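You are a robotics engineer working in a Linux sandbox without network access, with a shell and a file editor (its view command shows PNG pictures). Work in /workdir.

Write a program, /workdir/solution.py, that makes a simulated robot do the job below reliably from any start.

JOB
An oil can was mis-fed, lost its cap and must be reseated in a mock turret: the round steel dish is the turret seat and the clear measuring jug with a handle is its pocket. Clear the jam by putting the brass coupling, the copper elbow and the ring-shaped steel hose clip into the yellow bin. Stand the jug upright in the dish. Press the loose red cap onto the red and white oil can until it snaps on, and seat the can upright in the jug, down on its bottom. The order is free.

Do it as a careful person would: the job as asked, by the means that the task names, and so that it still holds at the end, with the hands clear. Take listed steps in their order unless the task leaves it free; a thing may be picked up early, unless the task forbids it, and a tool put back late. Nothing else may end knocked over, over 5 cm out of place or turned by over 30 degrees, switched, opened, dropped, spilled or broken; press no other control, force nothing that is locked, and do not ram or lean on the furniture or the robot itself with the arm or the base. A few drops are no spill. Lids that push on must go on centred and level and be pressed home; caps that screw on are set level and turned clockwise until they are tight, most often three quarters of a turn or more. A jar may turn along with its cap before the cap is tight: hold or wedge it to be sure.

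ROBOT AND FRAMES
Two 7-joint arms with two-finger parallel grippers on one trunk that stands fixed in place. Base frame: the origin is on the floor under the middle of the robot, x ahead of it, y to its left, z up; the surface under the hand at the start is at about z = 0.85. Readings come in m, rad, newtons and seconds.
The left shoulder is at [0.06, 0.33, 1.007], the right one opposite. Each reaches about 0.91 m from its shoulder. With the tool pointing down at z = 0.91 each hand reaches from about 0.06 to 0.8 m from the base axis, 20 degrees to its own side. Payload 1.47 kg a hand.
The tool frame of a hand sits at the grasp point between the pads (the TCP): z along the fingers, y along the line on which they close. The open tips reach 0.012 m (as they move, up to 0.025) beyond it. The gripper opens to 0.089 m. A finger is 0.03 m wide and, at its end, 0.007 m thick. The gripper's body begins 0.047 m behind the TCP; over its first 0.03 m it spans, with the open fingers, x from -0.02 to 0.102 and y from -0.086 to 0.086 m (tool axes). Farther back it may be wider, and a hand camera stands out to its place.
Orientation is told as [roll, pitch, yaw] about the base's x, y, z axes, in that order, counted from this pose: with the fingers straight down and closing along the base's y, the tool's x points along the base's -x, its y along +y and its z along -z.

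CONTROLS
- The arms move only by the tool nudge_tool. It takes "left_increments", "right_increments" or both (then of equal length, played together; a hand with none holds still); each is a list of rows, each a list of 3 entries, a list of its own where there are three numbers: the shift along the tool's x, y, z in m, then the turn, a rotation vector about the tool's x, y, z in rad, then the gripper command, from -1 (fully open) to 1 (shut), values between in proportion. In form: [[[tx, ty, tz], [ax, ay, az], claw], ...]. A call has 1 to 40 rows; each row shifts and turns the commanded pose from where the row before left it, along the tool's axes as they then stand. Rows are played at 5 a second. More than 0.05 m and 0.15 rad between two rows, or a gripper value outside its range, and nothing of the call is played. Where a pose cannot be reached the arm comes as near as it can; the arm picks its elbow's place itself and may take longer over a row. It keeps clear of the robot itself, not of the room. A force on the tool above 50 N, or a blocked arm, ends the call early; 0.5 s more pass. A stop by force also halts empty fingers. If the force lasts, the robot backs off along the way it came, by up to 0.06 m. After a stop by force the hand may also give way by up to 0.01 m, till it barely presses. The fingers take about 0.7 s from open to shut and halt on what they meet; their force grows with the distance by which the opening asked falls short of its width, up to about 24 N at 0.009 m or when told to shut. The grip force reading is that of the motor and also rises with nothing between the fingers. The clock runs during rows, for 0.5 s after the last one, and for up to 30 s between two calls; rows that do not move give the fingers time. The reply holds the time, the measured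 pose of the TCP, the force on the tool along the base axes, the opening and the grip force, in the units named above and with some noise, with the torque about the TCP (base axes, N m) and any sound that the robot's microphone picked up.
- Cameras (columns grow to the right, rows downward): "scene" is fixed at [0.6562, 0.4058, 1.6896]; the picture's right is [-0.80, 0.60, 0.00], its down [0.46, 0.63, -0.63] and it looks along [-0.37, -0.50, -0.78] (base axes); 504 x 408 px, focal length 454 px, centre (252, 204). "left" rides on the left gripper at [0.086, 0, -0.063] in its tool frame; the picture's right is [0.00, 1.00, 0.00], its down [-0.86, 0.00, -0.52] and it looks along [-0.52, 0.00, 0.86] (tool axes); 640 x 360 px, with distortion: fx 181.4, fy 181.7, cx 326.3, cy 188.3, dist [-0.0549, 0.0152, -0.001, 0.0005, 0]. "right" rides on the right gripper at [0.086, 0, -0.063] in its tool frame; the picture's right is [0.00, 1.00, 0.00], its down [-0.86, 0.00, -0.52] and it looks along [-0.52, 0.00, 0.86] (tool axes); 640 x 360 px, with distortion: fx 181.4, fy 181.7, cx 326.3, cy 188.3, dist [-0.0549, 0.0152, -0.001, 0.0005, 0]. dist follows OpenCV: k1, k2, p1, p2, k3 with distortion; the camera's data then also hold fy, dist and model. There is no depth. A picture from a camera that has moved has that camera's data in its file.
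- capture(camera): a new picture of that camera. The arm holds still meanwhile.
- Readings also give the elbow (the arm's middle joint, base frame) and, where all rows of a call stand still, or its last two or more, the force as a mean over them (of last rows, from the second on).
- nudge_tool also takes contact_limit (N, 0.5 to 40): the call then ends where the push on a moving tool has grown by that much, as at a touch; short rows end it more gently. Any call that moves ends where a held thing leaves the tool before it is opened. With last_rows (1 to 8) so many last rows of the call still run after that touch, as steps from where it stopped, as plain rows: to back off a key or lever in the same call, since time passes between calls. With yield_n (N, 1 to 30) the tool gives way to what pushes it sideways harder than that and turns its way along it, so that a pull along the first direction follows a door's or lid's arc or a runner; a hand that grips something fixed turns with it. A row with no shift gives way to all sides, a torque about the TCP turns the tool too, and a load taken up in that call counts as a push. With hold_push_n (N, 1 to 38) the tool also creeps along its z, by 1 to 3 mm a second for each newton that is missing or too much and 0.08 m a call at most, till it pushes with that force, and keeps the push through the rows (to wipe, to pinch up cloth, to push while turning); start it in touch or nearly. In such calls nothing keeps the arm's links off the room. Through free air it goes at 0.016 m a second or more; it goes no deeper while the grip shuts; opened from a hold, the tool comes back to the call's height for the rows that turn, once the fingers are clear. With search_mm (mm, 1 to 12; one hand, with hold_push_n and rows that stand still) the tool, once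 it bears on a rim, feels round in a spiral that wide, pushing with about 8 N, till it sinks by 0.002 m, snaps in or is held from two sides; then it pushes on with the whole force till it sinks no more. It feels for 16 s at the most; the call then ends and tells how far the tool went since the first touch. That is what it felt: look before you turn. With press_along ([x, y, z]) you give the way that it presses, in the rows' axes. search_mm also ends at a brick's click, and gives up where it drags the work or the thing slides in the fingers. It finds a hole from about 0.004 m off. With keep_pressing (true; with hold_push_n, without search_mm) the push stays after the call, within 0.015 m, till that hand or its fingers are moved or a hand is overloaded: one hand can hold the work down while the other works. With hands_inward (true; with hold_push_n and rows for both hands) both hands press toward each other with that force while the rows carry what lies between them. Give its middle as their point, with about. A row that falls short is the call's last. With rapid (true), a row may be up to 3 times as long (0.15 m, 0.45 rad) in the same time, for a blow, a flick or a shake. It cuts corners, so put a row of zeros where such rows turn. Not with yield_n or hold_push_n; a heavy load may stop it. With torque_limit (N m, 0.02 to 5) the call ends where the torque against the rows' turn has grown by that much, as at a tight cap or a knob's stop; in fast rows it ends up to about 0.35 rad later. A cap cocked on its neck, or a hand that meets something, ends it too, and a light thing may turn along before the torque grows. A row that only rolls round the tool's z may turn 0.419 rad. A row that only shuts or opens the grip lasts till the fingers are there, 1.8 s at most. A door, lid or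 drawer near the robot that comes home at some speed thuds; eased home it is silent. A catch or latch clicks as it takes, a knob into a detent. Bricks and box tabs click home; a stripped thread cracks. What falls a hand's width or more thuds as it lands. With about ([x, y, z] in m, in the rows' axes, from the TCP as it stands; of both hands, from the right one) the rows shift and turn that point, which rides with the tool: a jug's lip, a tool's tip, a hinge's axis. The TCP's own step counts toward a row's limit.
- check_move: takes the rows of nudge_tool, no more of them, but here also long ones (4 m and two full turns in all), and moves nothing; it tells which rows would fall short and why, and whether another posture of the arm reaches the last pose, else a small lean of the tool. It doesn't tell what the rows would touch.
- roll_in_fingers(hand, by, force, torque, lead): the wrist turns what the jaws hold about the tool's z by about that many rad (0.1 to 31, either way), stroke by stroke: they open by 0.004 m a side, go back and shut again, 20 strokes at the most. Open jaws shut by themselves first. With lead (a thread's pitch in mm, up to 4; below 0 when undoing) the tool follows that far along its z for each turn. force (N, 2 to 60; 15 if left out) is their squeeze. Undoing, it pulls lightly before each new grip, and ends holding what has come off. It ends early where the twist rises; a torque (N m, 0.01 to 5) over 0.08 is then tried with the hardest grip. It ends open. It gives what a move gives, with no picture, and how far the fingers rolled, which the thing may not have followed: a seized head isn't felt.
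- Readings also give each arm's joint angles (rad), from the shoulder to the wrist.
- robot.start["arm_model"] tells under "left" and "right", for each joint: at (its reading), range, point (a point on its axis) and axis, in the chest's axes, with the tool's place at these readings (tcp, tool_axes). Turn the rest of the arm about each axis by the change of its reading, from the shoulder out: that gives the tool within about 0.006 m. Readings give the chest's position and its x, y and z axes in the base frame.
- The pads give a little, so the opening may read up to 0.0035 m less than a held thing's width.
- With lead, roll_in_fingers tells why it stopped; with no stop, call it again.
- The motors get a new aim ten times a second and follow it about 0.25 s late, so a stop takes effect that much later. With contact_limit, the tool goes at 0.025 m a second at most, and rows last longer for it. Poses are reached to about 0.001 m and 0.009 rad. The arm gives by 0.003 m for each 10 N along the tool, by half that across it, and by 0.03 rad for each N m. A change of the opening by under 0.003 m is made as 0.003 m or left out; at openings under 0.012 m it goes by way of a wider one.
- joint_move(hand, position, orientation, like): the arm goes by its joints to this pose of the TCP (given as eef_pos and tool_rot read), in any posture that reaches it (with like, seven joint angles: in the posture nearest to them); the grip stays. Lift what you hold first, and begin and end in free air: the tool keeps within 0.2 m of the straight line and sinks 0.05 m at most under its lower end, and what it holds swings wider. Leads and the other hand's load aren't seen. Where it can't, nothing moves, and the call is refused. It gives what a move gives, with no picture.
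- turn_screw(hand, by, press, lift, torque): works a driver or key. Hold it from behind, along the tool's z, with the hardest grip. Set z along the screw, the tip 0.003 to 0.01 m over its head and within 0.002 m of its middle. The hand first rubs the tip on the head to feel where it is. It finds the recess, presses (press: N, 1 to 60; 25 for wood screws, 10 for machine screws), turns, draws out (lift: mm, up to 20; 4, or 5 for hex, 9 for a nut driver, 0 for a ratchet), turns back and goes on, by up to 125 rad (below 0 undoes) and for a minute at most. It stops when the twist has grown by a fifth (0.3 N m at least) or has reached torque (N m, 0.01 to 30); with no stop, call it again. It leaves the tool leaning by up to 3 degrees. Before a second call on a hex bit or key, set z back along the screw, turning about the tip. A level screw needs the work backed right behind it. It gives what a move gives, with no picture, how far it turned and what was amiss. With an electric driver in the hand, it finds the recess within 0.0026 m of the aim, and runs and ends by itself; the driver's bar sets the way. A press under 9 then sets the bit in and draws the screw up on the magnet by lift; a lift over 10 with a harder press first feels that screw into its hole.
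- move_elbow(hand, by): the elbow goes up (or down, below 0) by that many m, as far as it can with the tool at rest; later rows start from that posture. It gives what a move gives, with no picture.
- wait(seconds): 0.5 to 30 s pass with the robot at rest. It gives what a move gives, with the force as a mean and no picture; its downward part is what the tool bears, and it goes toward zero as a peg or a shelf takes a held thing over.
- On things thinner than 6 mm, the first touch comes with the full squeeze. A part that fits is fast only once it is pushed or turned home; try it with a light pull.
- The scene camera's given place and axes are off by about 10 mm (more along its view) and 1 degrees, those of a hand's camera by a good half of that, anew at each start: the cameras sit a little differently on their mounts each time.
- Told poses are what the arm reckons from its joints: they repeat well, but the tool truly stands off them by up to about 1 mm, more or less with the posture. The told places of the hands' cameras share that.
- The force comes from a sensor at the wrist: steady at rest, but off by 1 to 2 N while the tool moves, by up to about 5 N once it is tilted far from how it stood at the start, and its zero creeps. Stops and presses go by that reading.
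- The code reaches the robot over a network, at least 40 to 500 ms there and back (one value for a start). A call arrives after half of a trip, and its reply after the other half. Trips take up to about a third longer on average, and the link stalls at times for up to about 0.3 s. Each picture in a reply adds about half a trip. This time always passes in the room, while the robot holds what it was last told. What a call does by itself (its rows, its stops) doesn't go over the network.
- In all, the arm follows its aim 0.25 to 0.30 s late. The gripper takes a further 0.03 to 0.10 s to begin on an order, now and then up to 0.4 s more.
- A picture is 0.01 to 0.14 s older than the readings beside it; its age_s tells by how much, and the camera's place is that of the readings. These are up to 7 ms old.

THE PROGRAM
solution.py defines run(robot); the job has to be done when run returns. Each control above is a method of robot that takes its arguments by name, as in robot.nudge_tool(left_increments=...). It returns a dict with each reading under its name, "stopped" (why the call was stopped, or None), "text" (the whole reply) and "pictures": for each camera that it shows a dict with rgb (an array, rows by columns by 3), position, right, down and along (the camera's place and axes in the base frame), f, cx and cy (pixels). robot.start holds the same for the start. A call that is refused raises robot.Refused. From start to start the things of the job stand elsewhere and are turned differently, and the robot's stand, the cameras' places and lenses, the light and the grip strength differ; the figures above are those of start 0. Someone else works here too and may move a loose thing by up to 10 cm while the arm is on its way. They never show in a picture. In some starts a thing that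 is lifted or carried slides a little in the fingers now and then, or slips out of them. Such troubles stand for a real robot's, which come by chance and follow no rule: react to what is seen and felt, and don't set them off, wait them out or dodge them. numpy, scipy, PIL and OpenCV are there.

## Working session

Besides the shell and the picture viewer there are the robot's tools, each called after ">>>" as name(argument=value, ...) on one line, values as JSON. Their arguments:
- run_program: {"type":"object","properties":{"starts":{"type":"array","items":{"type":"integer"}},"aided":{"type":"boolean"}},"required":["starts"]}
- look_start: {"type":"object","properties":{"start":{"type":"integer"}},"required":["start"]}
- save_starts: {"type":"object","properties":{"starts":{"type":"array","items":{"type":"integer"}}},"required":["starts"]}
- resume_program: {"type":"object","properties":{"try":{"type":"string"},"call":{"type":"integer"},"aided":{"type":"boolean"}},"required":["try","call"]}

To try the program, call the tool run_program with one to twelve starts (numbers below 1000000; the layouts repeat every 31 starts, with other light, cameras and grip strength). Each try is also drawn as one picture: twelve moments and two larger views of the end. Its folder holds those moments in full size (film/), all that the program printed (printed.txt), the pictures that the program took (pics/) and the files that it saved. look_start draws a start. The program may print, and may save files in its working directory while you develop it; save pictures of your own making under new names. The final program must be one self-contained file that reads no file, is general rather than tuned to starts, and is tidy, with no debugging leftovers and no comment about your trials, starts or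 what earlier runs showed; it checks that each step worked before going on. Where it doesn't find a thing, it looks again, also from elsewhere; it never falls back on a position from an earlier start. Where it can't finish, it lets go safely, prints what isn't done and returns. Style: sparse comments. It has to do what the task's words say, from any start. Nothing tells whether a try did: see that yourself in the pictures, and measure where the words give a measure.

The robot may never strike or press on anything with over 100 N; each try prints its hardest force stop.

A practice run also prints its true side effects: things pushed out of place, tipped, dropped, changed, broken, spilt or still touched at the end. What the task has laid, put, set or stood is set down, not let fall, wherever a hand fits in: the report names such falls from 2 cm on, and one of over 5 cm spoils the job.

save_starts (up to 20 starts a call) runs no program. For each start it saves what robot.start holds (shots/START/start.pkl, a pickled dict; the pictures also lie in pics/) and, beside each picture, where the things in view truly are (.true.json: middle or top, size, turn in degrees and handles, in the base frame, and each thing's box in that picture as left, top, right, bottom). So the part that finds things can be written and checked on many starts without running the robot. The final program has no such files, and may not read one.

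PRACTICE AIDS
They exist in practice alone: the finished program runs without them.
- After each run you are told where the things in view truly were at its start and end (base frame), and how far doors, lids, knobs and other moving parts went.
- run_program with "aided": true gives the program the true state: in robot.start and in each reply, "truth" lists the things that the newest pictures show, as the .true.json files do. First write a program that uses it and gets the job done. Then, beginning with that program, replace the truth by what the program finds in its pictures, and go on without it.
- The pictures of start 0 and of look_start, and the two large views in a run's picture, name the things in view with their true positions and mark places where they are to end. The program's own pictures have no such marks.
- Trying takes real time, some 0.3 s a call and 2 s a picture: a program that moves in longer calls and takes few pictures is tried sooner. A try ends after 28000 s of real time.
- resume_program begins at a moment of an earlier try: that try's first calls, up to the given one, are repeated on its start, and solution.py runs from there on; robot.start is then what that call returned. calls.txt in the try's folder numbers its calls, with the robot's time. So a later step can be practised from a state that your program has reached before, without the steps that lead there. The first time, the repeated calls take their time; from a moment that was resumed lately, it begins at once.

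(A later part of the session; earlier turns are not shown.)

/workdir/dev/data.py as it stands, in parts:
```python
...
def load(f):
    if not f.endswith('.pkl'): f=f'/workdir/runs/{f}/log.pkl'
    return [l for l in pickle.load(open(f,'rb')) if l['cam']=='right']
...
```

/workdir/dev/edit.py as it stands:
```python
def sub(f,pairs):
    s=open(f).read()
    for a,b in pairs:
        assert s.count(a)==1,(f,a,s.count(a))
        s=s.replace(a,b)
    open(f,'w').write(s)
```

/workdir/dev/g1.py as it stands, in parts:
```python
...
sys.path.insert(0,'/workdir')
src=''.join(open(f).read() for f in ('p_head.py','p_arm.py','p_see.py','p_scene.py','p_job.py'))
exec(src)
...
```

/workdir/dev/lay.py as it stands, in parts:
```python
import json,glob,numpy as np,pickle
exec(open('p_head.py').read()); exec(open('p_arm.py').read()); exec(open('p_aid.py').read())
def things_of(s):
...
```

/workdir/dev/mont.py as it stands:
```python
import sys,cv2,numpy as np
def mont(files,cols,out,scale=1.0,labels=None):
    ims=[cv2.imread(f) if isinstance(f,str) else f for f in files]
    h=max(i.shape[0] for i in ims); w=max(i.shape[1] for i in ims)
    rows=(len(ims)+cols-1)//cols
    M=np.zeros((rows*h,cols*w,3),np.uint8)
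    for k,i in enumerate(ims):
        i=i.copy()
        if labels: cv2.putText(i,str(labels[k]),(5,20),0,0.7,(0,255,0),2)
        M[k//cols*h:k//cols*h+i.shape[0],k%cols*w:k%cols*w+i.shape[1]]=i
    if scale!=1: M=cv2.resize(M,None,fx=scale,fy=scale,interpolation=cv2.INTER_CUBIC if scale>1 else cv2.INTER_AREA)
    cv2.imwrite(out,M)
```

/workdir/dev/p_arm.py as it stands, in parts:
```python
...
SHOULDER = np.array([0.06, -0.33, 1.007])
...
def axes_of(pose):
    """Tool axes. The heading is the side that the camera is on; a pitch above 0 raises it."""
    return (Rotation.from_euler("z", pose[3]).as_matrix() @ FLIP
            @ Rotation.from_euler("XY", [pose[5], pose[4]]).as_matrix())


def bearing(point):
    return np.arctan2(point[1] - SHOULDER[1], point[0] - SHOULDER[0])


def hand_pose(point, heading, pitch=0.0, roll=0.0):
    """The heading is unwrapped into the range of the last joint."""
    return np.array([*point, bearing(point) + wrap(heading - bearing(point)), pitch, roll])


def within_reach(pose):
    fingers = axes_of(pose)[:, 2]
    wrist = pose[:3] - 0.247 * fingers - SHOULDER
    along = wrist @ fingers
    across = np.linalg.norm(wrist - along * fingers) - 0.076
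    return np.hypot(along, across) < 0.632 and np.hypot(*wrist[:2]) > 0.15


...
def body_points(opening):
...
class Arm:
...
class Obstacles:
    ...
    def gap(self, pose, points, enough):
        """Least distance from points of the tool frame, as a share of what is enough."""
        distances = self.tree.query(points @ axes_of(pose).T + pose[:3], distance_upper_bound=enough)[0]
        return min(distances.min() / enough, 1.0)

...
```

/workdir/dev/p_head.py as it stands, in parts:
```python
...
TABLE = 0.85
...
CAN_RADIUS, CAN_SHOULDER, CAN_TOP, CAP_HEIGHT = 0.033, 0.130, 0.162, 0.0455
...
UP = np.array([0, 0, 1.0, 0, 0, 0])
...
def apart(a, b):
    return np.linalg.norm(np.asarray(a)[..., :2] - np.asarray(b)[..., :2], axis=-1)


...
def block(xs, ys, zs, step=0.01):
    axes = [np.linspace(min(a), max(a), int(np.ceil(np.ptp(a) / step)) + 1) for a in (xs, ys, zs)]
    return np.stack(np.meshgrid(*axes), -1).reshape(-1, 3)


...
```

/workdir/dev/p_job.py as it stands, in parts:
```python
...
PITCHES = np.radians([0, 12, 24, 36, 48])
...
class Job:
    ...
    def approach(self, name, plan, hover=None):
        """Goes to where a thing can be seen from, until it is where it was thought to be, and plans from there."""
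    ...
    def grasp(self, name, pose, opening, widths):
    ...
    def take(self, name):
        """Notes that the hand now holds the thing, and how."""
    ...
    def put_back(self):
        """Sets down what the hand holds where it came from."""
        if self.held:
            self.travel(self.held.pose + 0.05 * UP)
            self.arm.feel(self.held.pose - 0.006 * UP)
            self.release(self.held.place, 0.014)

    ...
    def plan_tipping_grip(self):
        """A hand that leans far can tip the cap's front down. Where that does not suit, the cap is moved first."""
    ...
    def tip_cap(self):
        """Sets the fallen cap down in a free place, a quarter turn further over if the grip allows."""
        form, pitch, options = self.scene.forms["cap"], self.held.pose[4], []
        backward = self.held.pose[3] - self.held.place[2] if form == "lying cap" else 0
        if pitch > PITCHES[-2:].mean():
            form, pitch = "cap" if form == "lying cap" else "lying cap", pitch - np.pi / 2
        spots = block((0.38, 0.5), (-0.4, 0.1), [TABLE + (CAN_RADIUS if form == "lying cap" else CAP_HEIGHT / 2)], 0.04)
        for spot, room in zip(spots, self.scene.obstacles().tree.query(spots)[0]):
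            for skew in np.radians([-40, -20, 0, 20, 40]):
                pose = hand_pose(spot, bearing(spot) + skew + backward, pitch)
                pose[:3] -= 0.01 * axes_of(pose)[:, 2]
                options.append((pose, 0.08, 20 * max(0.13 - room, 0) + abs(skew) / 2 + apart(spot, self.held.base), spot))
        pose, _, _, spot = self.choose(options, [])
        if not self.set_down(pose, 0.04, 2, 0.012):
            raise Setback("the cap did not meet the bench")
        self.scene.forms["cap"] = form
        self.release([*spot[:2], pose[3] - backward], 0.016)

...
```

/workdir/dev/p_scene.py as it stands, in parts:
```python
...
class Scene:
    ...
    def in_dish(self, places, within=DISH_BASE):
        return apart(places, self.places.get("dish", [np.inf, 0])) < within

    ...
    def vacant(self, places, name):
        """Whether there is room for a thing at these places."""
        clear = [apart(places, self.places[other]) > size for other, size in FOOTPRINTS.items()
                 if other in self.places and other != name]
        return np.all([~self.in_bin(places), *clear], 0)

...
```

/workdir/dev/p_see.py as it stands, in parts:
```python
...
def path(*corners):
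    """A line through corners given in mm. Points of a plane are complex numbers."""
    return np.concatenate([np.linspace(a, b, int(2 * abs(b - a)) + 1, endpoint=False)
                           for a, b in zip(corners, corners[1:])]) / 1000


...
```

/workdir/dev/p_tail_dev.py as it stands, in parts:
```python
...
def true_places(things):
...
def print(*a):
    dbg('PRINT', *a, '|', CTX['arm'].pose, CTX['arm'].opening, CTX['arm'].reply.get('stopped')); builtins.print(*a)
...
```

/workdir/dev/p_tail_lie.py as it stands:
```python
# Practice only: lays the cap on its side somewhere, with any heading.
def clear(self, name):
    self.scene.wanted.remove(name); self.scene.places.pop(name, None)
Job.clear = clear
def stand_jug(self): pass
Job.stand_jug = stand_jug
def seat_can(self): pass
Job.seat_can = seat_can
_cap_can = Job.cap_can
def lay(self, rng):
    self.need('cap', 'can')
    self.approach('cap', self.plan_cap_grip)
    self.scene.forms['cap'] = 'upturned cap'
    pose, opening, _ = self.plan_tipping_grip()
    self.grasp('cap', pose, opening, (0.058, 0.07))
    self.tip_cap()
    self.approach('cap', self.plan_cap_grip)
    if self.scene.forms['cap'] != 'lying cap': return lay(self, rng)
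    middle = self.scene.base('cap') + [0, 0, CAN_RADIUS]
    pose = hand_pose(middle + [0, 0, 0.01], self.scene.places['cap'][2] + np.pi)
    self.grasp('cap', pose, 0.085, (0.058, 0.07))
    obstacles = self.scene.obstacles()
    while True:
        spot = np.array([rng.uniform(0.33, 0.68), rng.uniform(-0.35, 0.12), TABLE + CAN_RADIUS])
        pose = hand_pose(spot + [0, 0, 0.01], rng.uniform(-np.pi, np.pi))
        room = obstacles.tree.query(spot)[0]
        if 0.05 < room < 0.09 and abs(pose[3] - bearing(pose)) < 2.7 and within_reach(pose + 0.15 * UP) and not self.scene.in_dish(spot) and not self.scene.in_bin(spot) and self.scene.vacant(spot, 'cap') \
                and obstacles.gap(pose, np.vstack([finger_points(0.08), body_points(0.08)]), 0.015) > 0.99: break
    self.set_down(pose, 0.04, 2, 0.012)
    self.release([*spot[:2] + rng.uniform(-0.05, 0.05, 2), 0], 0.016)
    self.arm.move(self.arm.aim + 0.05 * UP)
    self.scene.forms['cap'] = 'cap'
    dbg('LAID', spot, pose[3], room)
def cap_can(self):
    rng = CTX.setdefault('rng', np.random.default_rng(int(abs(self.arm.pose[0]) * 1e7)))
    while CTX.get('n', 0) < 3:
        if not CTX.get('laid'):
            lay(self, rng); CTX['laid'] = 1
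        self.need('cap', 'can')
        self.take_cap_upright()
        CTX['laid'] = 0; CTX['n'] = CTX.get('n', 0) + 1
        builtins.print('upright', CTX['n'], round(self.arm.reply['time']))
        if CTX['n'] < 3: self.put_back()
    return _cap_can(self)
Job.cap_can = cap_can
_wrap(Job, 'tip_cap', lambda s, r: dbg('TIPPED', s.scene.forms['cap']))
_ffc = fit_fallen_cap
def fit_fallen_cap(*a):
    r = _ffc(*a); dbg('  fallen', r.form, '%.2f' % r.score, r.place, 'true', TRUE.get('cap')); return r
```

```bash
cd /workdir; grep -c "fell short" runs/0{13,15,17,18,19,20,22,27,28}*/dbg.txt | grep -v ":0"; grep "fell short" runs/0{17,18,19,20,22,27,28}*/dbg.txt | cut -c1-220; python - <<'E'
import pickle,numpy as np
s=pickle.load(open('/workdir/shots/0/start.pkl','rb')) if __import__('os').path.exists('/workdir/shots/0/start.pkl') else None
if s is None:
    import glob; s=pickle.load(open(glob.glob('/workdir/shots/*/start.pkl')[0],'rb'))
import pprint; pprint.pprint(s['arm_model']['right'])
E
```

```text
runs/017_start2/dbg.txt:1
runs/017_start4/dbg.txt:1
runs/019_start32/dbg.txt:2
runs/019_start35/dbg.txt:1
runs/019_start36/dbg.txt:5
runs/019_start52/dbg.txt:1
runs/020_start35/dbg.txt:1
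runs/020_start52/dbg.txt:9
runs/027_start1/dbg.txt:2
runs/027_start1031/dbg.txt:1
runs/027_start1035/dbg.txt:1
runs/027_start2/dbg.txt:5
runs/028_start5/dbg.txt:4
runs/017_start2/dbg.txt: 201.4 PRINT step: the arm fell short | [ 0.4273 -0.0358  0.9844 -0.0368  0.838  -0.002 ] 0.0564 None
runs/017_start4/dbg.txt: 217.7 PRINT step: the arm fell short | [ 0.3361 -0.2696  1.0346 -0.3351  0.838  -0.0013] 0.0411 None
runs/019_start32/dbg.txt:  69.9 PRINT clear clip: the arm fell short | [ 0.5726 -0.1969  1.0645 -1.9919  0.817   0.0034] 0.0644 None
runs/019_start32/dbg.txt: 290.9 PRINT cap can: the arm fell short | [ 0.2703 -0.0014  1.0554 -0.539   0.4711  0.0169] 0.0848 None
runs/019_start35/dbg.txt: 199.6 PRINT clear coupling: the arm fell short | [ 0.336  -0.2698  1.0307 -0.3303  0.834  -0.0034] 0.0413 None
runs/019_start36/dbg.txt: 330.8 PRINT clear coupling: the arm fell short | [ 0.4414 -0.207   0.9532  0.5334  0.0421 -0.052 ] 0.0267 None
runs/019_start36/dbg.txt: 335.4 PRINT clear coupling: the arm fell short | [ 0.4433 -0.2071  0.9533  0.5391  0.0561 -0.0629] 0.0267 None
runs/019_start36/dbg.txt: 349.8 PRINT clear coupling: the arm fell short | [ 0.4397 -0.2152  0.9413  0.5259  0.011   0.031 ] 0.0267 None
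runs/019_start36/dbg.txt: 352.0 PRINT clear coupling: the arm fell short | [ 0.4355 -0.2136  0.9352  0.5256 -0.      0.03  ] 0.0267 None
runs/019_start36/dbg.txt: 354.4 PRINT stand clear: the arm fell short | [ 0.4303 -0.2193  0.912   0.5268 -0.018  -0.068 ] 0.0267 None
runs/019_start52/dbg.txt: 233.8 PRINT clear coupling: the arm fell short | [ 0.3791 -0.2373  1.0624  0.0049  0.84   -0.006 ] 0.0416 None
runs/020_start35/dbg.txt: 197.8 PRINT clear coupling: the arm fell short | [ 0.3353 -0.2708  0.9955 -0.3301  0.838  -0.0013] 0.0415 None
runs/020_start52/dbg.txt: 694.8 PRINT clear coupling: the arm fell short | [ 0.3699 -0.2012  0.9886 -0.9098  0.414   0.0018] 0.064 None
runs/020_start52/dbg.txt: 747.7 PRINT stand jug: the arm fell short | [ 0.3739 -0.2643  1.0532 -0.2751  0.007   0.075 ] 0.0061 None
runs/020_start52/dbg.txt: 754.7 PRINT stand jug: the arm fell short | [ 0.4883  0.1031  1.0319 -0.2754  0.002   0.073 ] 0.0061 None
runs/020_start52/dbg.txt: 819.2 PRINT stand jug: the arm fell short | [ 0.3924 -0.269   1.0502  0.0579  0.004   0.065 ] 0.0061 None
runs/020_start52/dbg.txt: 825.4 PRINT stand jug: the arm fell short | [ 0.4914  0.1017  1.0248 -0.2117 -0.002   0.059 ] 0.0061 None
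runs/020_start52/dbg.txt: 832.9 PRINT stand jug: the arm fell short | [ 0.3504 -0.2521  1.0502 -0.73    0.009   0.07  ] 0.0061 None
runs/020_start52/dbg.txt: 838.9 PRINT stand jug: the arm fell short | [ 0.4909  0.1012  1.0267 -0.2135  0.002   0.059 ] 0.0061 None
runs/020_start52/dbg.txt: 846.3 PRINT stand jug: the arm fell short | [ 0.4095 -0.2664  1.0504  0.3123 -0.005   0.063 ] 0.0061 None
runs/020_start52/dbg.txt: 857.6 PRINT cap can: the arm fell short | [ 0.309  -0.0233  0.9557 -0.5236 -0.004   0.002 ] 0.0851 None
runs/027_start1/dbg.txt: 500.6 PRINT right cap: the arm fell short | [ 0.5721  0.0286  1.1173 -0.8616  0.204   0.0049] 0.0848 None
runs/027_start1/dbg.txt: 508.7 PRINT right cap: the arm fell short | [ 0.5892  0.0735  1.1159  1.3894  0.209  -0.001 ] 0.0848 None
runs/027_start1031/dbg.txt: 849.8 PRINT right cap: the arm fell short | [ 0.3796 -0.044   1.0086  1.0387 -0.609   0.0041] 0.0653 None
runs/027_start1035/dbg.txt: 905.0 PRINT right cap: the arm fell short | [ 0.4281 -0.0155  1.0085  0.3856 -0.56    0.    ] 0.0644 None
runs/027_start2/dbg.txt:1198.9 PRINT right cap: the arm fell short | [0.5082 0.0711 0.9934 1.3926 0.005  0.002 ] 0.0652 None
runs/027_start2/dbg.txt:1235.3 PRINT right cap: the arm fell short | [ 0.5412 -0.0029  1.1137  2.8696 -0.003  -0.005 ] 0.0856 None
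runs/027_start2/dbg.txt:1498.4 PRINT right cap: the arm fell short | [ 0.6186 -0.0756  1.1135 -1.4557  0.063  -0.002 ] 0.0856 None
runs/027_start2/dbg.txt:1905.1 PRINT right cap: the arm fell short | [ 0.4224  0.0018  1.0114  0.802  -0.082   0.0189] 0.0656 None
runs/027_start2/dbg.txt:1943.8 PRINT right cap: the arm fell short | [ 0.5194 -0.1506  1.1224 -0.0462  0.293  -0.0019] 0.0848 None
runs/028_start5/dbg.txt: 425.3 PRINT cap can: the arm fell short | [ 0.5951 -0.0604  1.1544  0.1164  0.1262 -0.0565] 0.0856 None
runs/028_start5/dbg.txt: 427.0 PRINT cap can: the arm fell short | [ 0.595  -0.0592  1.1536  0.1184  0.1242 -0.0576] 0.0852 None
runs/028_start5/dbg.txt: 452.6 PRINT cap can: the arm fell short | [ 0.665  -0.0551  1.1169  1.1279  0.194  -0.0137] 0.0848 None
runs/028_start5/dbg.txt: 461.5 PRINT cap can: the arm fell short | [ 0.6509 -0.0178  1.115   1.2531  0.222  -0.0068] 0.0848 None
{'at': [1.3638, -0.89797, -0.55536, 1.81497, -0.49323, 2.08689, -2.40663],
 'axis': [[0.0, 0.0, 1.0],
          [-0.9787, 0.2055, 0.0],
          [-0.1607, -0.7653, 0.6233],
          [-0.7641, 0.4962, 0.4123],
          [0.6451, 0.5828, 0.4942],
          [-0.6707, 0.7418, 0.0008],
          [0.0, 0.001, -1.0]],
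 'point': [[0.06, -0.33, 0.0],
           [0.06, -0.33, 0.0],
           [0.0129, -0.5542, 0.1826],
           [0.0457, -0.5327, 0.2175],
           [0.2663, -0.383, 0.4461],
           [0.2663, -0.383, 0.4461],
           [0.3227, -0.3319, 0.3491]],
 'range': [[-3.05433, 3.05433],
           [-2.02458, 2.05949],
           [-3.05433, 3.05433],
           [-0.05236, 3.15905],
           [-3.05433, 3.05433],
           [-1.65806, 3.10669],
           [-3.05433, 3.05433]],
 'slides': [False, False, False, False, False, False, False],
 'tcp': [0.3227, -0.3318, 0.1993],
 'tool_axes': [[-1.0, 0.0, 0.0], [0.0, 1.0, 0.001], [0.0, 0.001, -1.0]]}
```

```bash
cd /workdir/dev; cp p_job.py p_job_v5b.py; cp p_arm.py p_arm_v5b.py; cat edit.py; python - <<'E'
from edit import sub
sub('p_arm.py',[("    return np.hypot(along, across) < 0.632 and np.hypot(*wrist[:2]) > 0.15\n",
"    return np.hypot(along, across) < 0.632 and np.hypot(*wrist[:2]) > 0.15 and np.linalg.norm(wrist) > 0.225\n")])
sub('p_job.py',[("""        spots = block((0.38, 0.5), (-0.4, 0.1), [TABLE + (CAN_RADIUS if form == "lying cap" else CAP_HEIGHT / 2)], 0.04)
        for spot, room in zip(spots, self.scene.obstacles().tree.query(spots)[0]):
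            for skew in np.radians([-40, -20, 0, 20, 40]):
                pose = hand_pose(spot, bearing(spot) + skew + backward, pitch)
                pose[:3] -= 0.01 * axes_of(pose)[:, 2]
                options.append((pose, 0.08, 20 * max(0.13 - room, 0) + abs(skew) / 2 + apart(spot, self.held.base), spot))
""","""        spots = block((0.34, 0.56), (-0.48, 0.16), [TABLE + (CAN_RADIUS if form == "lying cap" else CAP_HEIGHT / 2)], 0.03)
        spots = spots[self.scene.vacant(spots, "cap") & ~self.scene.in_dish(spots)]
        obstacles, hand = self.scene.obstacles(), body_points(0.085)
        for spot, skew in product(spots, np.radians([-40, -20, 0, 20, 40])):
            pose, following = hand_pose(spot, bearing(spot) + skew + backward, pitch), hand_pose(spot, bearing(spot) + skew, PITCHES[-1])
            pose[:3] -= 0.01 * axes_of(pose)[:, 2]
            cost = 20 * max(0.11 - obstacles.tree.query(spot)[0], 0) + abs(skew) / 2 + apart(spot, self.held.base)
            if form != "cap":
                cost += 5 * (1 - obstacles.gap(following, hand, 0.035)) ** 2 + 15 * max(0.45 - apart(spot, SHOULDER), 0)
            options.append((pose, 0.08, cost, spot))
""")])
E
cat > w2.py <<'E'
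import numpy as np
exec(open('p_head.py').read()+open('p_arm.py').read())
for skew in (0,20,40,60):
  ok=[]
  for d in np.arange(0.36,0.6,0.01):
    spot=np.array([0.06+d,-0.33,0.883])
    a=hand_pose(spot,np.radians(skew),np.radians(-42)); a[:3]-=0.01*axes_of(a)[:,2]
    b=hand_pose(spot,np.radians(skew),np.radians(48)); b[:3]-=0.01*axes_of(b)[:,2]
    if within_reach(a) and within_reach(a+0.1*UP) and within_reach(b): ok.append(round(d,2))
  print(skew,ok[0],ok[-1])
E
python w2.py; cat data.py; cat lay.py | head -30
```

```text
def sub(f,pairs):
    s=open(f).read()
    for a,b in pairs:
        assert s.count(a)==1,(f,a,s.count(a))
        s=s.replace(a,b)
    open(f,'w').write(s)
0 0.42 0.47
20 0.39 0.48
40 0.36 0.51
60 0.36 0.56
import pickle,glob,sys,time,os
sys.path.insert(0,'/workdir/dev')
from mont import mont
for _f in ('p_head','p_arm','p_see','p_scene','p_job'): exec(open(f'/workdir/dev/{_f}.py').read())
_a=open('/workdir/dev/p_tail_dev.py').read(); exec(_a[:_a.index('LOG, _out')])
np.set_printoptions(precision=4,suppress=True,linewidth=200)
FILES=sorted(glob.glob('/workdir/runs/00[678]_start*/log.pkl'))
FILES=[f for f in FILES if f.split('/')[-2] not in ('006_start1','007_start20')]
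def load(f):
    if not f.endswith('.pkl'): f=f'/workdir/runs/{f}/log.pkl'
    return [l for l in pickle.load(open(f,'rb')) if l['cam']=='right']
def nm(f): return f.split('/')[-2]
def truth_of(L):
    p={}
    for l in L: p.update(true_places(l['truth']))
    return p
CAL=pickle.load(open('/workdir/dev/cals.pkl','rb'))
def pose_of(l):
    a=Arm.__new__(Arm); a.reply=l['r']; return a.pose
def view_of(l,mount=None,load=None):
    return View(l['pic'],np.r_[l['mount'] if mount is None else mount,-1.1][:7],hand_outline(pose_of(l),l['r']['right_width'],l.get('load',[]) if load is None else load))
import json,glob,numpy as np,pickle
exec(open('p_head.py').read()); exec(open('p_arm.py').read()); exec(open('p_aid.py').read())
def things_of(s):
    th={}
    for f in sorted(glob.glob(f'/workdir/shots/{s}/pics/*.true.json')):
        for t in json.load(open(f))['things']: th[(t['name'],tuple(t['centre']))]=t
    return list(th.values())
if __name__=='__main__':
  for s in range(31):
    if s==26: continue
    th=things_of(s); p=true_places(th)
    def f(n): return '%s(%.2f,%.2f,%4d)'%(n,p[n][0],p[n][1],np.degrees(wrap(p[n][2]))) if n in p else n+'(?)'.ljust(16)
    bot=[t['centre'][:2] for t in th if t['name']=='washing-up liquid']
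    print(s,*[f(n) for n in ('bin','dish','clip','jug','can','cap','beaker')],bot,'bear',int(np.degrees(bearing(p['bin']))) if 'bin' in p else '')
```

```bash
cd /workdir/dev; cat > w3.py <<'E'
from data import *
import json
def things_of(s):
    th={}
    for f in sorted(glob.glob(f'/workdir/shots/{s}/pics/*.true.json')):
        for t in json.load(open(f))['things']: th[(t['name'],tuple(t['centre']))]=t
    return list(th.values())
class R: start=None
for s in range(31):
    if s==26: continue
    R.start=pickle.load(open(f'/workdir/shots/{s}/start.pkl','rb'))
    j=Job(R); p=true_places(things_of(s))
    for n in ('bin','dish','can','bottle','beaker'):
        if n in p: j.scene.places[n]=p[n]
    if 'dish' not in p or 'cap' not in p: print(s,'lack'); continue
    j.scene.places['jug']=np.array([*p['dish'][:2],p.get('jug',[0,0,0])[2]])
    j.scene.forms['cap']='upturned cap'; j.scene.places['cap']=p['cap']
    t=time.time()
    pose=j.plan_tipping_grip()[0]
    j.arm.reply=dict(j.arm.reply); j.arm.reply['right_width']=0.065; j.arm.claw=1
    Arm.pose=property(lambda s:pose); j.take('cap')
    got=[]
    j.set_down=lambda pose,*a: got.append(pose) or True
    j.release=lambda place,room: got.append(place)
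    j.tip_cap()
    q=got[0]; ob=j.scene.obstacles(); spot=np.array([*got[1][:2],0.883])
    f=hand_pose(spot,q[3],PITCHES[-1])
    print(s,'grip',pose.round(2),'%.2f'%(pose[3]-bearing(pose)),'set',q.round(2),'skew %.2f d %.2f room %.3f gap %.2f reach %d'%(q[3]-bearing(q),apart(spot,SHOULDER),ob.tree.query(spot)[0],ob.gap(f,body_points(.085),.035),within_reach(f)),'%.1fs'%(time.time()-t))
E
python w3.py
```

```text
0 grip [ 0.35 -0.05  0.88  0.52  0.84  0.  ] -0.23 set [ 0.4  -0.01  0.89  0.76 -0.73  0.  ] skew 0.00 d 0.46 room 0.183 gap 1.00 reach 1 1.2s
1 grip [ 0.3   0.01  0.88 -0.79  0.84  0.  ] -1.73 set [ 0.54 -0.48  0.89  0.39 -0.73  0.  ] skew 0.69 d 0.50 room 0.148 gap 0.32 reach 1 1.7s
2 grip [ 0.35 -0.1   0.88  0.    0.84  0.  ] -0.67 set [ 0.34  0.05  0.89  0.93 -0.73  0.  ] skew 0.00 d 0.47 room 0.251 gap 1.00 reach 1 1.4s
3 grip [ 0.35 -0.05  0.88  0.52  0.84  0.  ] -0.23 set [ 0.34  0.05  0.89  0.93 -0.73  0.  ] skew 0.00 d 0.47 room 0.158 gap 1.00 reach 1 0.8s
4 grip [ 0.41 -0.1   0.88  0.52  0.    0.  ] -0.06 set [0.37 0.04 0.88 0.88 0.   0.  ] skew 0.00 d 0.48 room 0.227 gap 1.00 reach 1 1.2s
5 grip [ 0.35 -0.1   0.88  0.    0.84  0.  ] -0.67 set [ 0.37  0.02  0.89  0.84 -0.73  0.  ] skew -0.00 d 0.46 room 0.128 gap 1.00 reach 1 1.1s
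6 grip [ 0.35 -0.05  0.88  0.52  0.84  0.  ] -0.23 set [ 0.4  -0.01  0.89  0.76 -0.73  0.  ] skew 0.00 d 0.46 room 0.177 gap 1.00 reach 1 1.3s
7 grip [ 0.41 -0.1   0.88  0.79  0.    0.  ] 0.20 set [0.37 0.04 0.88 0.88 0.   0.  ] skew 0.00 d 0.48 room 0.212 gap 1.00 reach 1 1.3s
8 grip [ 0.35 -0.05  0.88  0.52  0.84  0.  ] -0.23 set [ 0.37  0.02  0.89  0.84 -0.73  0.  ] skew -0.00 d 0.46 room 0.196 gap 1.00 reach 1 1.0s
9 grip [ 0.35 -0.1   0.88 -0.52  0.84  0.  ] -1.20 set [ 0.35  0.1   0.89  0.3  -0.73  0.  ] skew -0.69 d 0.51 room 0.124 gap 1.00 reach 1 1.0s
10 grip [ 0.3  -0.05  0.88  0.26  0.84  0.  ] -0.59 set [ 0.35  0.1   0.89  0.3  -0.73  0.  ] skew -0.69 d 0.51 room 0.121 gap 1.00 reach 1 1.1s
11 grip [ 0.35 -0.05  0.88  0.26  0.84  0.  ] -0.50 set [ 0.35  0.05  0.89  0.58 -0.73  0.  ] skew -0.34 d 0.47 room 0.120 gap 1.00 reach 1 1.2s
12 grip [ 0.4  -0.1   0.88  0.52  0.84  0.  ] -0.06 set [ 0.43 -0.04  0.89  0.67 -0.73  0.  ] skew 0.00 d 0.46 room 0.211 gap 1.00 reach 1 1.5s
13 grip [ 0.36 -0.05  0.88  0.52  0.    0.  ] -0.23 set [0.45 0.1  0.88 0.84 0.   0.  ] skew 0.00 d 0.58 room 0.247 gap 1.00 reach 1 1.4s
14 grip [ 0.5  -0.1   0.88  0.26  0.84  0.  ] -0.21 set [ 0.43 -0.04  0.89  0.67 -0.73  0.  ] skew 0.00 d 0.46 room 0.188 gap 1.00 reach 1 0.8s
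15 grip [ 0.35 -0.05  0.88  0.52  0.84  0.  ] -0.23 set [ 0.34  0.05  0.89  0.93 -0.73  0.  ] skew 0.00 d 0.47 room 0.200 gap 1.00 reach 1 1.2s
16 grip [ 0.3  -0.1   0.88 -0.    0.84  0.  ] -0.76 set [ 0.37  0.02  0.89  0.84 -0.73  0.  ] skew -0.00 d 0.46 room 0.218 gap 1.00 reach 1 1.5s
17 grip [ 0.4  -0.1   0.88  0.26  0.84  0.  ] -0.33 set [ 0.43 -0.04  0.89  0.67 -0.73  0.  ] skew 0.00 d 0.46 room 0.157 gap 1.00 reach 1 0.9s
18 grip [ 0.35 -0.05  0.88  0.26  0.84  0.  ] -0.50 set [ 0.37  0.05  0.89  0.53 -0.73  0.  ] skew -0.34 d 0.48 room 0.153 gap 1.00 reach 1 1.2s
19 grip [ 0.35 -0.05  0.88  0.52  0.84  0.  ] -0.23 set [ 0.34  0.05  0.89  0.93 -0.73  0.  ] skew 0.00 d 0.47 room 0.245 gap 1.00 reach 1 1.4s
20 grip [ 0.35 -0.05  0.88 -0.26  0.84  0.  ] -1.03 set [ 0.37  0.05  0.89  0.53 -0.73  0.  ] skew -0.34 d 0.48 room 0.148 gap 1.00 reach 1 1.7s
21 grip [ 0.35 -0.05  0.88  0.    0.84  0.  ] -0.76 set [ 0.35  0.05  0.89  0.58 -0.73  0.  ] skew -0.34 d 0.47 room 0.138 gap 1.00 reach 1 1.3s
22 grip [ 0.35 -0.05  0.88  0.    0.84  0.  ] -0.76 set [ 0.37  0.02  0.89  0.49 -0.73  0.  ] skew -0.34 d 0.46 room 0.161 gap 1.00 reach 1 1.2s
23 grip [ 0.36 -0.05  0.88  0.52  0.    0.  ] -0.23 set [0.42 0.1  0.88 0.87 0.   0.  ] skew 0.00 d 0.56 room 0.185 gap 0.98 reach 1 1.5s
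24 grip [ 0.3  -0.1   0.88 -0.    0.84  0.  ] -0.76 set [ 0.37  0.02  0.89  0.49 -0.73  0.  ] skew -0.34 d 0.46 room 0.188 gap 1.00 reach 1 1.5s
25 grip [ 0.35 -0.05  0.88  0.52  0.84  0.  ] -0.23 set [ 0.4  -0.01  0.89  0.76 -0.73  0.  ] skew 0.00 d 0.46 room 0.225 gap 1.00 reach 1 1.3s
27 grip [ 0.35 -0.1   0.88  0.    0.84  0.  ] -0.67 set [ 0.34  0.05  0.89  0.93 -0.73  0.  ] skew 0.00 d 0.47 room 0.158 gap 1.00 reach 1 1.3s
28 grip [ 0.31 -0.1   0.88  1.05  0.    0.  ] 0.30 set [0.34 0.07 0.88 0.96 0.   0.  ] skew 0.00 d 0.49 room 0.177 gap 1.00 reach 1 1.3s
29 grip [ 0.35 -0.05  0.88  0.26  0.84  0.  ] -0.50 set [ 0.37  0.02  0.89  0.84 -0.73  0.  ] skew -0.00 d 0.46 room 0.137 gap 1.00 reach 1 0.9s
30 grip [ 0.35 -0.05  0.88  0.52  0.84  0.  ] -0.23 set [ 0.37  0.02  0.89  0.49 -0.73  0.  ] skew -0.34 d 0.46 room 0.183 gap 1.00 reach 1 1.3s
```

```bash
cd /workdir/dev; python - <<'E'
from edit import sub
sub('p_job.py',[("""            pose, following = hand_pose(spot, bearing(spot) + skew + backward, pitch), hand_pose(spot, bearing(spot) + skew, PITCHES[-1])
""","""            pose = hand_pose(spot, bearing(spot) + skew + backward, pitch)
"""),("""            if form != "cap":
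                cost += 5 * (1 - obstacles.gap(following, hand, 0.035)) ** 2 + 15 * max(0.45 - apart(spot, SHOULDER), 0)
""","""            if form != "cap":
                next_grip = hand_pose(spot, bearing(spot) + skew, PITCHES[-1])
                cost += 5 * (1 - obstacles.gap(next_grip, hand, 0.035)) ** 2 + 15 * max(0.45 - apart(spot, SHOULDER), 0)
""")])
sub('p_tail_lie.py',[("""def clear(self, name):
    self.scene.wanted.remove(name); self.scene.places.pop(name, None)
Job.clear = clear
def stand_jug(self): pass
Job.stand_jug = stand_jug
def seat_can(self): pass
Job.seat_can = seat_can
""",""),
("""    self.approach('cap', self.plan_cap_grip)
    self.scene.forms['cap'] = 'upturned cap'
    pose, opening, _ = self.plan_tipping_grip()
    self.grasp('cap', pose, opening, (0.058, 0.07))
    self.tip_cap()
    self.approach('cap', self.plan_cap_grip)
    if self.scene.forms['cap'] != 'lying cap': return lay(self, rng)
""","""    self.put_back()
    self.approach('cap', self.plan_cap_grip)
    if self.scene.forms['cap'] != 'lying cap':
        self.scene.forms['cap'] = 'upturned cap'
        pose, opening, _ = self.plan_tipping_grip()
        self.grasp('cap', pose, opening, (0.058, 0.07))
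        self.tip_cap()
        return lay(self, rng)
"""),("CTX.get('n', 0) < 3","CTX.get('n', 0) < 2"),("CTX['n'] < 3","CTX['n'] < 2")])
E
sh mk.sh p_tail_dev.py p_tail_lie.py; awk 'length>130' p_head.py p_arm.py p_see.py p_scene.py p_job.py
```

```text
(no output)
```

>>> run_program(starts=[3,12,9,20,28,1], aided=true)

```text
start 3: the program ran to its end; ended at 540 s after 250 calls; force stops 0; side effects: none; picture: runs/031_start3/film.png
truly, at the start (base frame, m): fluxed brass coupling middle [0.457, -0.201, 0.878], turned -167.0 degrees; parts bin middle [0.467, -0.44, 0.912], turned 90.0 degrees; copper elbow middle [0.47, -0.257, 0.876], turned -167.0 degrees; hose clip middle [0.636, -0.182, 0.856], turned 161.0 degrees; measuring jug middle [0.446, 0.118, 0.922], turned -105.0 degrees; steel parts dish middle [0.464, -0.23, 0.871], turned -167.0 degrees; penetrating oil can middle [0.512, -0.04, 0.931], turned 82.0 degrees; washing-up liquid middle [0.67, -0.01, 0.962], turned -90.0 degrees; lid middle [0.36, -0.05, 0.873], turned 0.0 degrees
truly, at the end (base frame, m): fluxed brass coupling middle [0.515, -0.418, 0.868], turned -90.0 degrees; parts bin middle [0.467, -0.44, 0.912], turned 90.0 degrees; copper elbow middle [0.499, -0.475, 0.872], turned 10.0 degrees; hose clip middle [0.526, -0.468, 0.859], turned -130.0 degrees; measuring jug middle [0.459, -0.244, 0.936], turned -105.0 degrees; steel parts dish middle [0.464, -0.23, 0.871], turned -167.0 degrees; penetrating oil can middle [0.512, -0.04, 0.931], turned 82.0 degrees; lid middle [0.34, 0.131, 0.873], turned -164.0 degrees; washing-up liquid middle [0.67, -0.01, 0.962], turned -90.0 degrees; kitchen scale tare button middle [0.384, 0.375, 0.869], slid to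 -0.0 (shut 0.0, open 0.002); kitchen scale middle [0.47, 0.43, 0.859], turned -90.0 degrees; funnel middle [0.69, 0.19, 0.912], turned 30.0 degrees
truly, parts that move: kitchen scale tare button slides from 0 (shut) to 2 (open) mm: -0 at the start, -0 to -0 on the way, -0 at the end
clear clip: it slipped out of the fingers
clear clip: it slipped out of the fingers
clear clip: the clip is not where it was seen
cap can: the cap has moved
cap can: it slipped out of the fingers
cap can: the cap is not where it was seen
cap can: the arm fell short
cap can: the arm fell short
cap can: the arm fell short
cap can: the hand could not look round
cap can: the hand could not look round
cap can: the arm fell short
Not done: the cap is not on the can; the can is not seated in the jug.

start 12: the program ran to its end; ended at 692 s after 280 calls; force stops 0; side effects: none; picture: runs/031_start12/film.png
truly, at the start (base frame, m): fluxed brass coupling middle [0.432, -0.319, 0.878], turned 107.0 degrees; parts bin middle [0.393, -0.582, 0.912], turned -26.0 degrees; copper elbow middle [0.376, -0.336, 0.876], turned 107.0 degrees; hose clip middle [0.566, -0.348, 0.856], turned 79.0 degrees; measuring jug middle [0.51, 0.054, 0.922], turned 14.0 degrees; steel parts dish middle [0.403, -0.328, 0.871], turned 107.0 degrees; penetrating oil can middle [0.685, -0.432, 0.931], turned -150.0 degrees; lid middle [0.41, -0.1, 0.873], turned 0.0 degrees; copper pipe offcut middle [0.4, -0.552, 0.862], turned -116.0 degrees; copper pipe offcut middle [0.423, -0.577, 0.862], turned -113.0 degrees
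truly, at the end (base frame, m): fluxed brass coupling middle [0.401, -0.627, 0.873], turned 153.0 degrees; parts bin middle [0.393, -0.582, 0.912], turned -26.0 degrees; copper elbow middle [0.344, -0.61, 0.866], turned -100.0 degrees; hose clip middle [0.414, -0.636, 0.86], turned 52.0 degrees; measuring jug middle [0.417, -0.324, 0.936], turned 13.0 degrees; steel parts dish middle [0.403, -0.328, 0.871], turned 107.0 degrees; penetrating oil can middle [0.405, -0.324, 0.949], turned -150.0 degrees; lid middle [0.405, -0.324, 1.021], turned 11.0 degrees; copper pipe offcut middle [0.378, -0.552, 0.862], turned -119.0 degrees; copper pipe offcut middle [0.4, -0.552, 0.862], turned -116.0 degrees; copper pipe offcut middle [0.423, -0.574, 0.862], turned -113.0 degrees; kitchen scale tare button middle [0.434, 0.325, 0.869], slid to -0.0 (shut 0.0, open 0.002)
truly, parts that move: kitchen scale tare button slides from 0 (shut) to 2 (open) mm: -0 at the start, -0 to -0 on the way, -0 at the end
stand jug: the jug has moved
cap can: the arm fell short
upright 1 467
upright 2 642
Done.

start 9: the program ran to its end; ended at 796 s after 356 calls; force stops 0; side effects: oil spray/cap on the floor; picture: runs/031_start9/film.png
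truly, at the start (base frame, m): fluxed brass coupling middle [0.354, -0.215, 0.878], turned 158.0 degrees; parts bin middle [0.42, -0.43, 0.912], turned 90.0 degrees; copper elbow middle [0.333, -0.269, 0.876], turned 158.0 degrees; hose clip middle [0.493, -0.209, 0.856], turned -17.0 degrees; measuring jug middle [0.351, 0.124, 0.922], turned -96.0 degrees; steel parts dish middle [0.343, -0.243, 0.871], turned 158.0 degrees; penetrating oil can middle [0.469, 0.012, 0.931], turned -89.0 degrees; washing-up liquid middle [0.67, -0.06, 0.962], turned -90.0 degrees; funnel middle [0.69, 0.14, 0.912], turned 30.0 degrees; lid middle [0.36, -0.1, 0.873], turned 0.0 degrees
truly, at the end (base frame, m): fluxed brass coupling middle [0.449, -0.41, 0.875], turned -88.0 degrees; parts bin middle [0.42, -0.43, 0.912], turned 90.0 degrees; copper elbow middle [0.457, -0.464, 0.866], turned 6.0 degrees; hose clip middle [0.463, -0.396, 0.861], turned 21.0 degrees; measuring jug middle [0.341, -0.256, 0.936], turned -95.0 degrees; steel parts dish middle [0.343, -0.243, 0.871], turned 158.0 degrees; penetrating oil can middle [0.469, 0.012, 0.931], turned -89.0 degrees; copper pipe offcut middle [0.398, -0.405, 0.862], turned 2.0 degrees; copper pipe offcut middle [0.401, -0.454, 0.862], turned -2.0 degrees; copper pipe offcut middle [0.388, -0.437, 0.862], turned 0.0 degrees; washer middle [0.561, -0.573, 0.855], turned 0.0 degrees; parts bin middle [0.61, -0.6, 0.912], turned -90.0 degrees; washer middle [0.59, -0.571, 0.855], turned 0.0 degrees; washer middle [0.561, -0.602, 0.855], turned 0.0 degrees; washer middle [0.617, -0.571, 0.855], turned 0.0 degrees; washer middle [0.589, -0.602, 0.855], turned 0.0 degrees
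truly, parts that move: kitchen scale tare button slides from 0 (shut) to 2 (open) mm: -0 at the start, -0 to -0 on the way, -0 at the end
clear clip: it slipped out of the fingers
upright 1 429
cap can: it slipped out of the fingers
cap can: the cap is not where it was seen
cap can: the cap is nowhere to be seen
cap can: the cap is nowhere to be seen
cap can: the cap is nowhere to be seen
cap can: the cap is nowhere to be seen
cap can: the cap is nowhere to be seen
cap can: the cap is nowhere to be seen
cap can: the cap is nowhere to be seen
Not done: the cap is not on the can; the can is not seated in the jug.

start 20: the program ran to its end; ended at 631 s after 265 calls; force stops 0; side effects: none; picture: runs/031_start20/film.png
truly, at the start (base frame, m): fluxed brass coupling middle [0.352, -0.177, 0.878], turned -91.0 degrees; parts bin middle [0.322, -0.397, 0.912], turned 7.0 degrees; copper elbow middle [0.41, -0.179, 0.876], turned -91.0 degrees; hose clip middle [0.45, -0.353, 0.856], turned 166.0 degrees; measuring jug middle [0.478, 0.152, 0.922], turned -103.0 degrees; steel parts dish middle [0.382, -0.178, 0.871], turned -91.0 degrees; penetrating oil can middle [0.595, -0.119, 0.931], turned -34.0 degrees; lid middle [0.36, -0.05, 0.873], turned 0.0 degrees
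truly, at the end (base frame, m): fluxed brass coupling middle [0.353, -0.427, 0.867], turned -170.0 degrees; parts bin middle [0.322, -0.397, 0.912], turned 7.0 degrees; copper elbow middle [0.294, -0.447, 0.866], turned 98.0 degrees; hose clip middle [0.356, -0.47, 0.86], turned -91.0 degrees; measuring jug middle [0.374, -0.189, 0.936], turned -130.0 degrees; steel parts dish middle [0.382, -0.178, 0.871], turned -91.0 degrees; penetrating oil can middle [0.387, -0.179, 0.949], turned -35.0 degrees; lid middle [0.387, -0.179, 1.021], turned 54.0 degrees; copper pipe offcut middle [0.311, -0.363, 0.862], turned -83.0 degrees; copper pipe offcut middle [0.344, -0.376, 0.862], turned -80.0 degrees; copper pipe offcut middle [0.292, -0.378, 0.862], turned -85.0 degrees; kitchen scale tare button middle [0.384, 0.375, 0.869], slid to -0.0 (shut 0.0, open 0.002); kitchen scale middle [0.47, 0.43, 0.859], turned -90.0 degrees
truly, parts that move: kitchen scale tare button slides from 0 (shut) to 2 (open) mm: -0 at the start, -0 to -0 on the way, -0 at the end
upright 1 420
upright 2 586
Done.

start 28: the program ran to its end; ended at 766 s after 342 calls; force stops 0; side effects: none; picture: runs/031_start28/film.png
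truly, at the start (base frame, m): fluxed brass coupling middle [0.34, -0.273, 0.878], turned 0.0 degrees; parts bin middle [0.297, -0.491, 0.912], turned 167.0 degrees; copper elbow middle [0.34, -0.215, 0.876], turned 0.0 degrees; hose clip middle [0.527, -0.358, 0.856], turned 87.0 degrees; measuring jug middle [0.357, 0.101, 0.922], turned 150.0 degrees; steel parts dish middle [0.34, -0.243, 0.871], turned 0.0 degrees; penetrating oil can middle [0.449, -0.107, 0.931], turned -59.0 degrees; lid middle [0.31, -0.1, 0.873], turned 0.0 degrees; washing-up liquid middle [0.62, -0.06, 0.962], turned -90.0 degrees; copper pipe offcut middle [0.269, -0.503, 0.862], turned 80.0 degrees; copper pipe offcut middle [0.319, -0.515, 0.862], turned 74.0 degrees; copper pipe offcut middle [0.297, -0.522, 0.862], turned 77.0 degrees
truly, at the end (base frame, m): fluxed brass coupling middle [0.329, -0.461, 0.874], turned -12.0 degrees; parts bin middle [0.297, -0.491, 0.912], turned 167.0 degrees; copper elbow middle [0.274, -0.451, 0.866], turned -89.0 degrees; hose clip middle [0.345, -0.464, 0.86], turned 75.0 degrees; measuring jug middle [0.329, -0.234, 0.936], turned 138.0 degrees; steel parts dish middle [0.34, -0.243, 0.871], turned 0.0 degrees; penetrating oil can middle [0.343, -0.242, 0.949], turned -59.0 degrees; lid middle [0.343, -0.242, 1.021], turned -170.0 degrees; copper pipe offcut middle [0.269, -0.504, 0.862], turned 80.0 degrees; copper pipe offcut middle [0.32, -0.515, 0.862], turned 74.0 degrees; copper pipe offcut middle [0.295, -0.523, 0.862], turned 77.0 degrees; kitchen scale tare button middle [0.334, 0.325, 0.869], slid to -0.0 (shut 0.0, open 0.002); kitchen scale middle [0.42, 0.38, 0.859], turned -90.0 degrees
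truly, parts that move: kitchen scale tare button slides from 0 (shut) to 2 (open) mm: -0 at the start, -0 to -0 on the way, -0 at the end
clear clip: it slipped out of the fingers
stand jug: it slipped out of the fingers
cap can: it slipped out of the fingers
cap can: the fingers did not get all the way down
cap can: it met something on the way down
cap can: it slipped out of the fingers
upright 1 560
upright 2 724
Done.

start 1: the program ran to its end; ended at 690 s after 285 calls; force stops 0; side effects: none; picture: runs/031_start1/film.png
truly, at the start (base frame, m): fluxed brass coupling middle [0.327, -0.151, 0.878], turned 0.0 degrees; parts bin middle [0.302, -0.349, 0.912], turned -175.0 degrees; copper elbow middle [0.327, -0.093, 0.876], turned 0.0 degrees; hose clip middle [0.551, -0.244, 0.856], turned -145.0 degrees; measuring jug middle [0.32, 0.159, 0.922], turned 10.0 degrees; steel parts dish middle [0.327, -0.121, 0.871], turned 0.0 degrees; penetrating oil can middle [0.483, 0.129, 0.931], turned -79.0 degrees; copper pipe offcut middle [0.33, -0.365, 0.862], turned 92.0 degrees; copper pipe offcut middle [0.312, -0.378, 0.862], turned 95.0 degrees; copper pipe offcut middle [0.279, -0.369, 0.862], turned 98.0 degrees; lid middle [0.31, 0.0, 0.873], turned 0.0 degrees; parts bin middle [0.56, -0.528, 0.912], turned -90.0 degrees; washer middle [0.567, -0.499, 0.855], turned 0.0 degrees; washer middle [0.511, -0.53, 0.855], turned 0.0 degrees
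truly, at the end (base frame, m): fluxed brass coupling middle [0.281, -0.305, 0.868], turned 155.0 degrees; parts bin middle [0.302, -0.349, 0.912], turned -175.0 degrees; copper elbow middle [0.34, -0.302, 0.876], turned 106.0 degrees; hose clip middle [0.335, -0.298, 0.86], turned -90.0 degrees; measuring jug middle [0.341, -0.119, 0.936], turned 10.0 degrees; steel parts dish middle [0.327, -0.121, 0.871], turned 0.0 degrees; penetrating oil can middle [0.328, -0.123, 0.949], turned -80.0 degrees; lid middle [0.328, -0.123, 1.021], turned 28.0 degrees; copper pipe offcut middle [0.279, -0.369, 0.862], turned 98.0 degrees; copper pipe offcut middle [0.331, -0.368, 0.862], turned 91.0 degrees; copper pipe offcut middle [0.312, -0.378, 0.862], turned 95.0 degrees; kitchen scale tare button middle [0.334, 0.425, 0.869], slid to -0.0 (shut 0.0, open 0.002); kitchen scale middle [0.42, 0.48, 0.859], turned -90.0 degrees
truly, parts that move: kitchen scale tare button slides from 0 (shut) to 2 (open) mm: -0 at the start, -0 to -0 on the way, -0 at the end
stand jug: the jug did not come along
upright 1 439
upright 2 640
Done.
```

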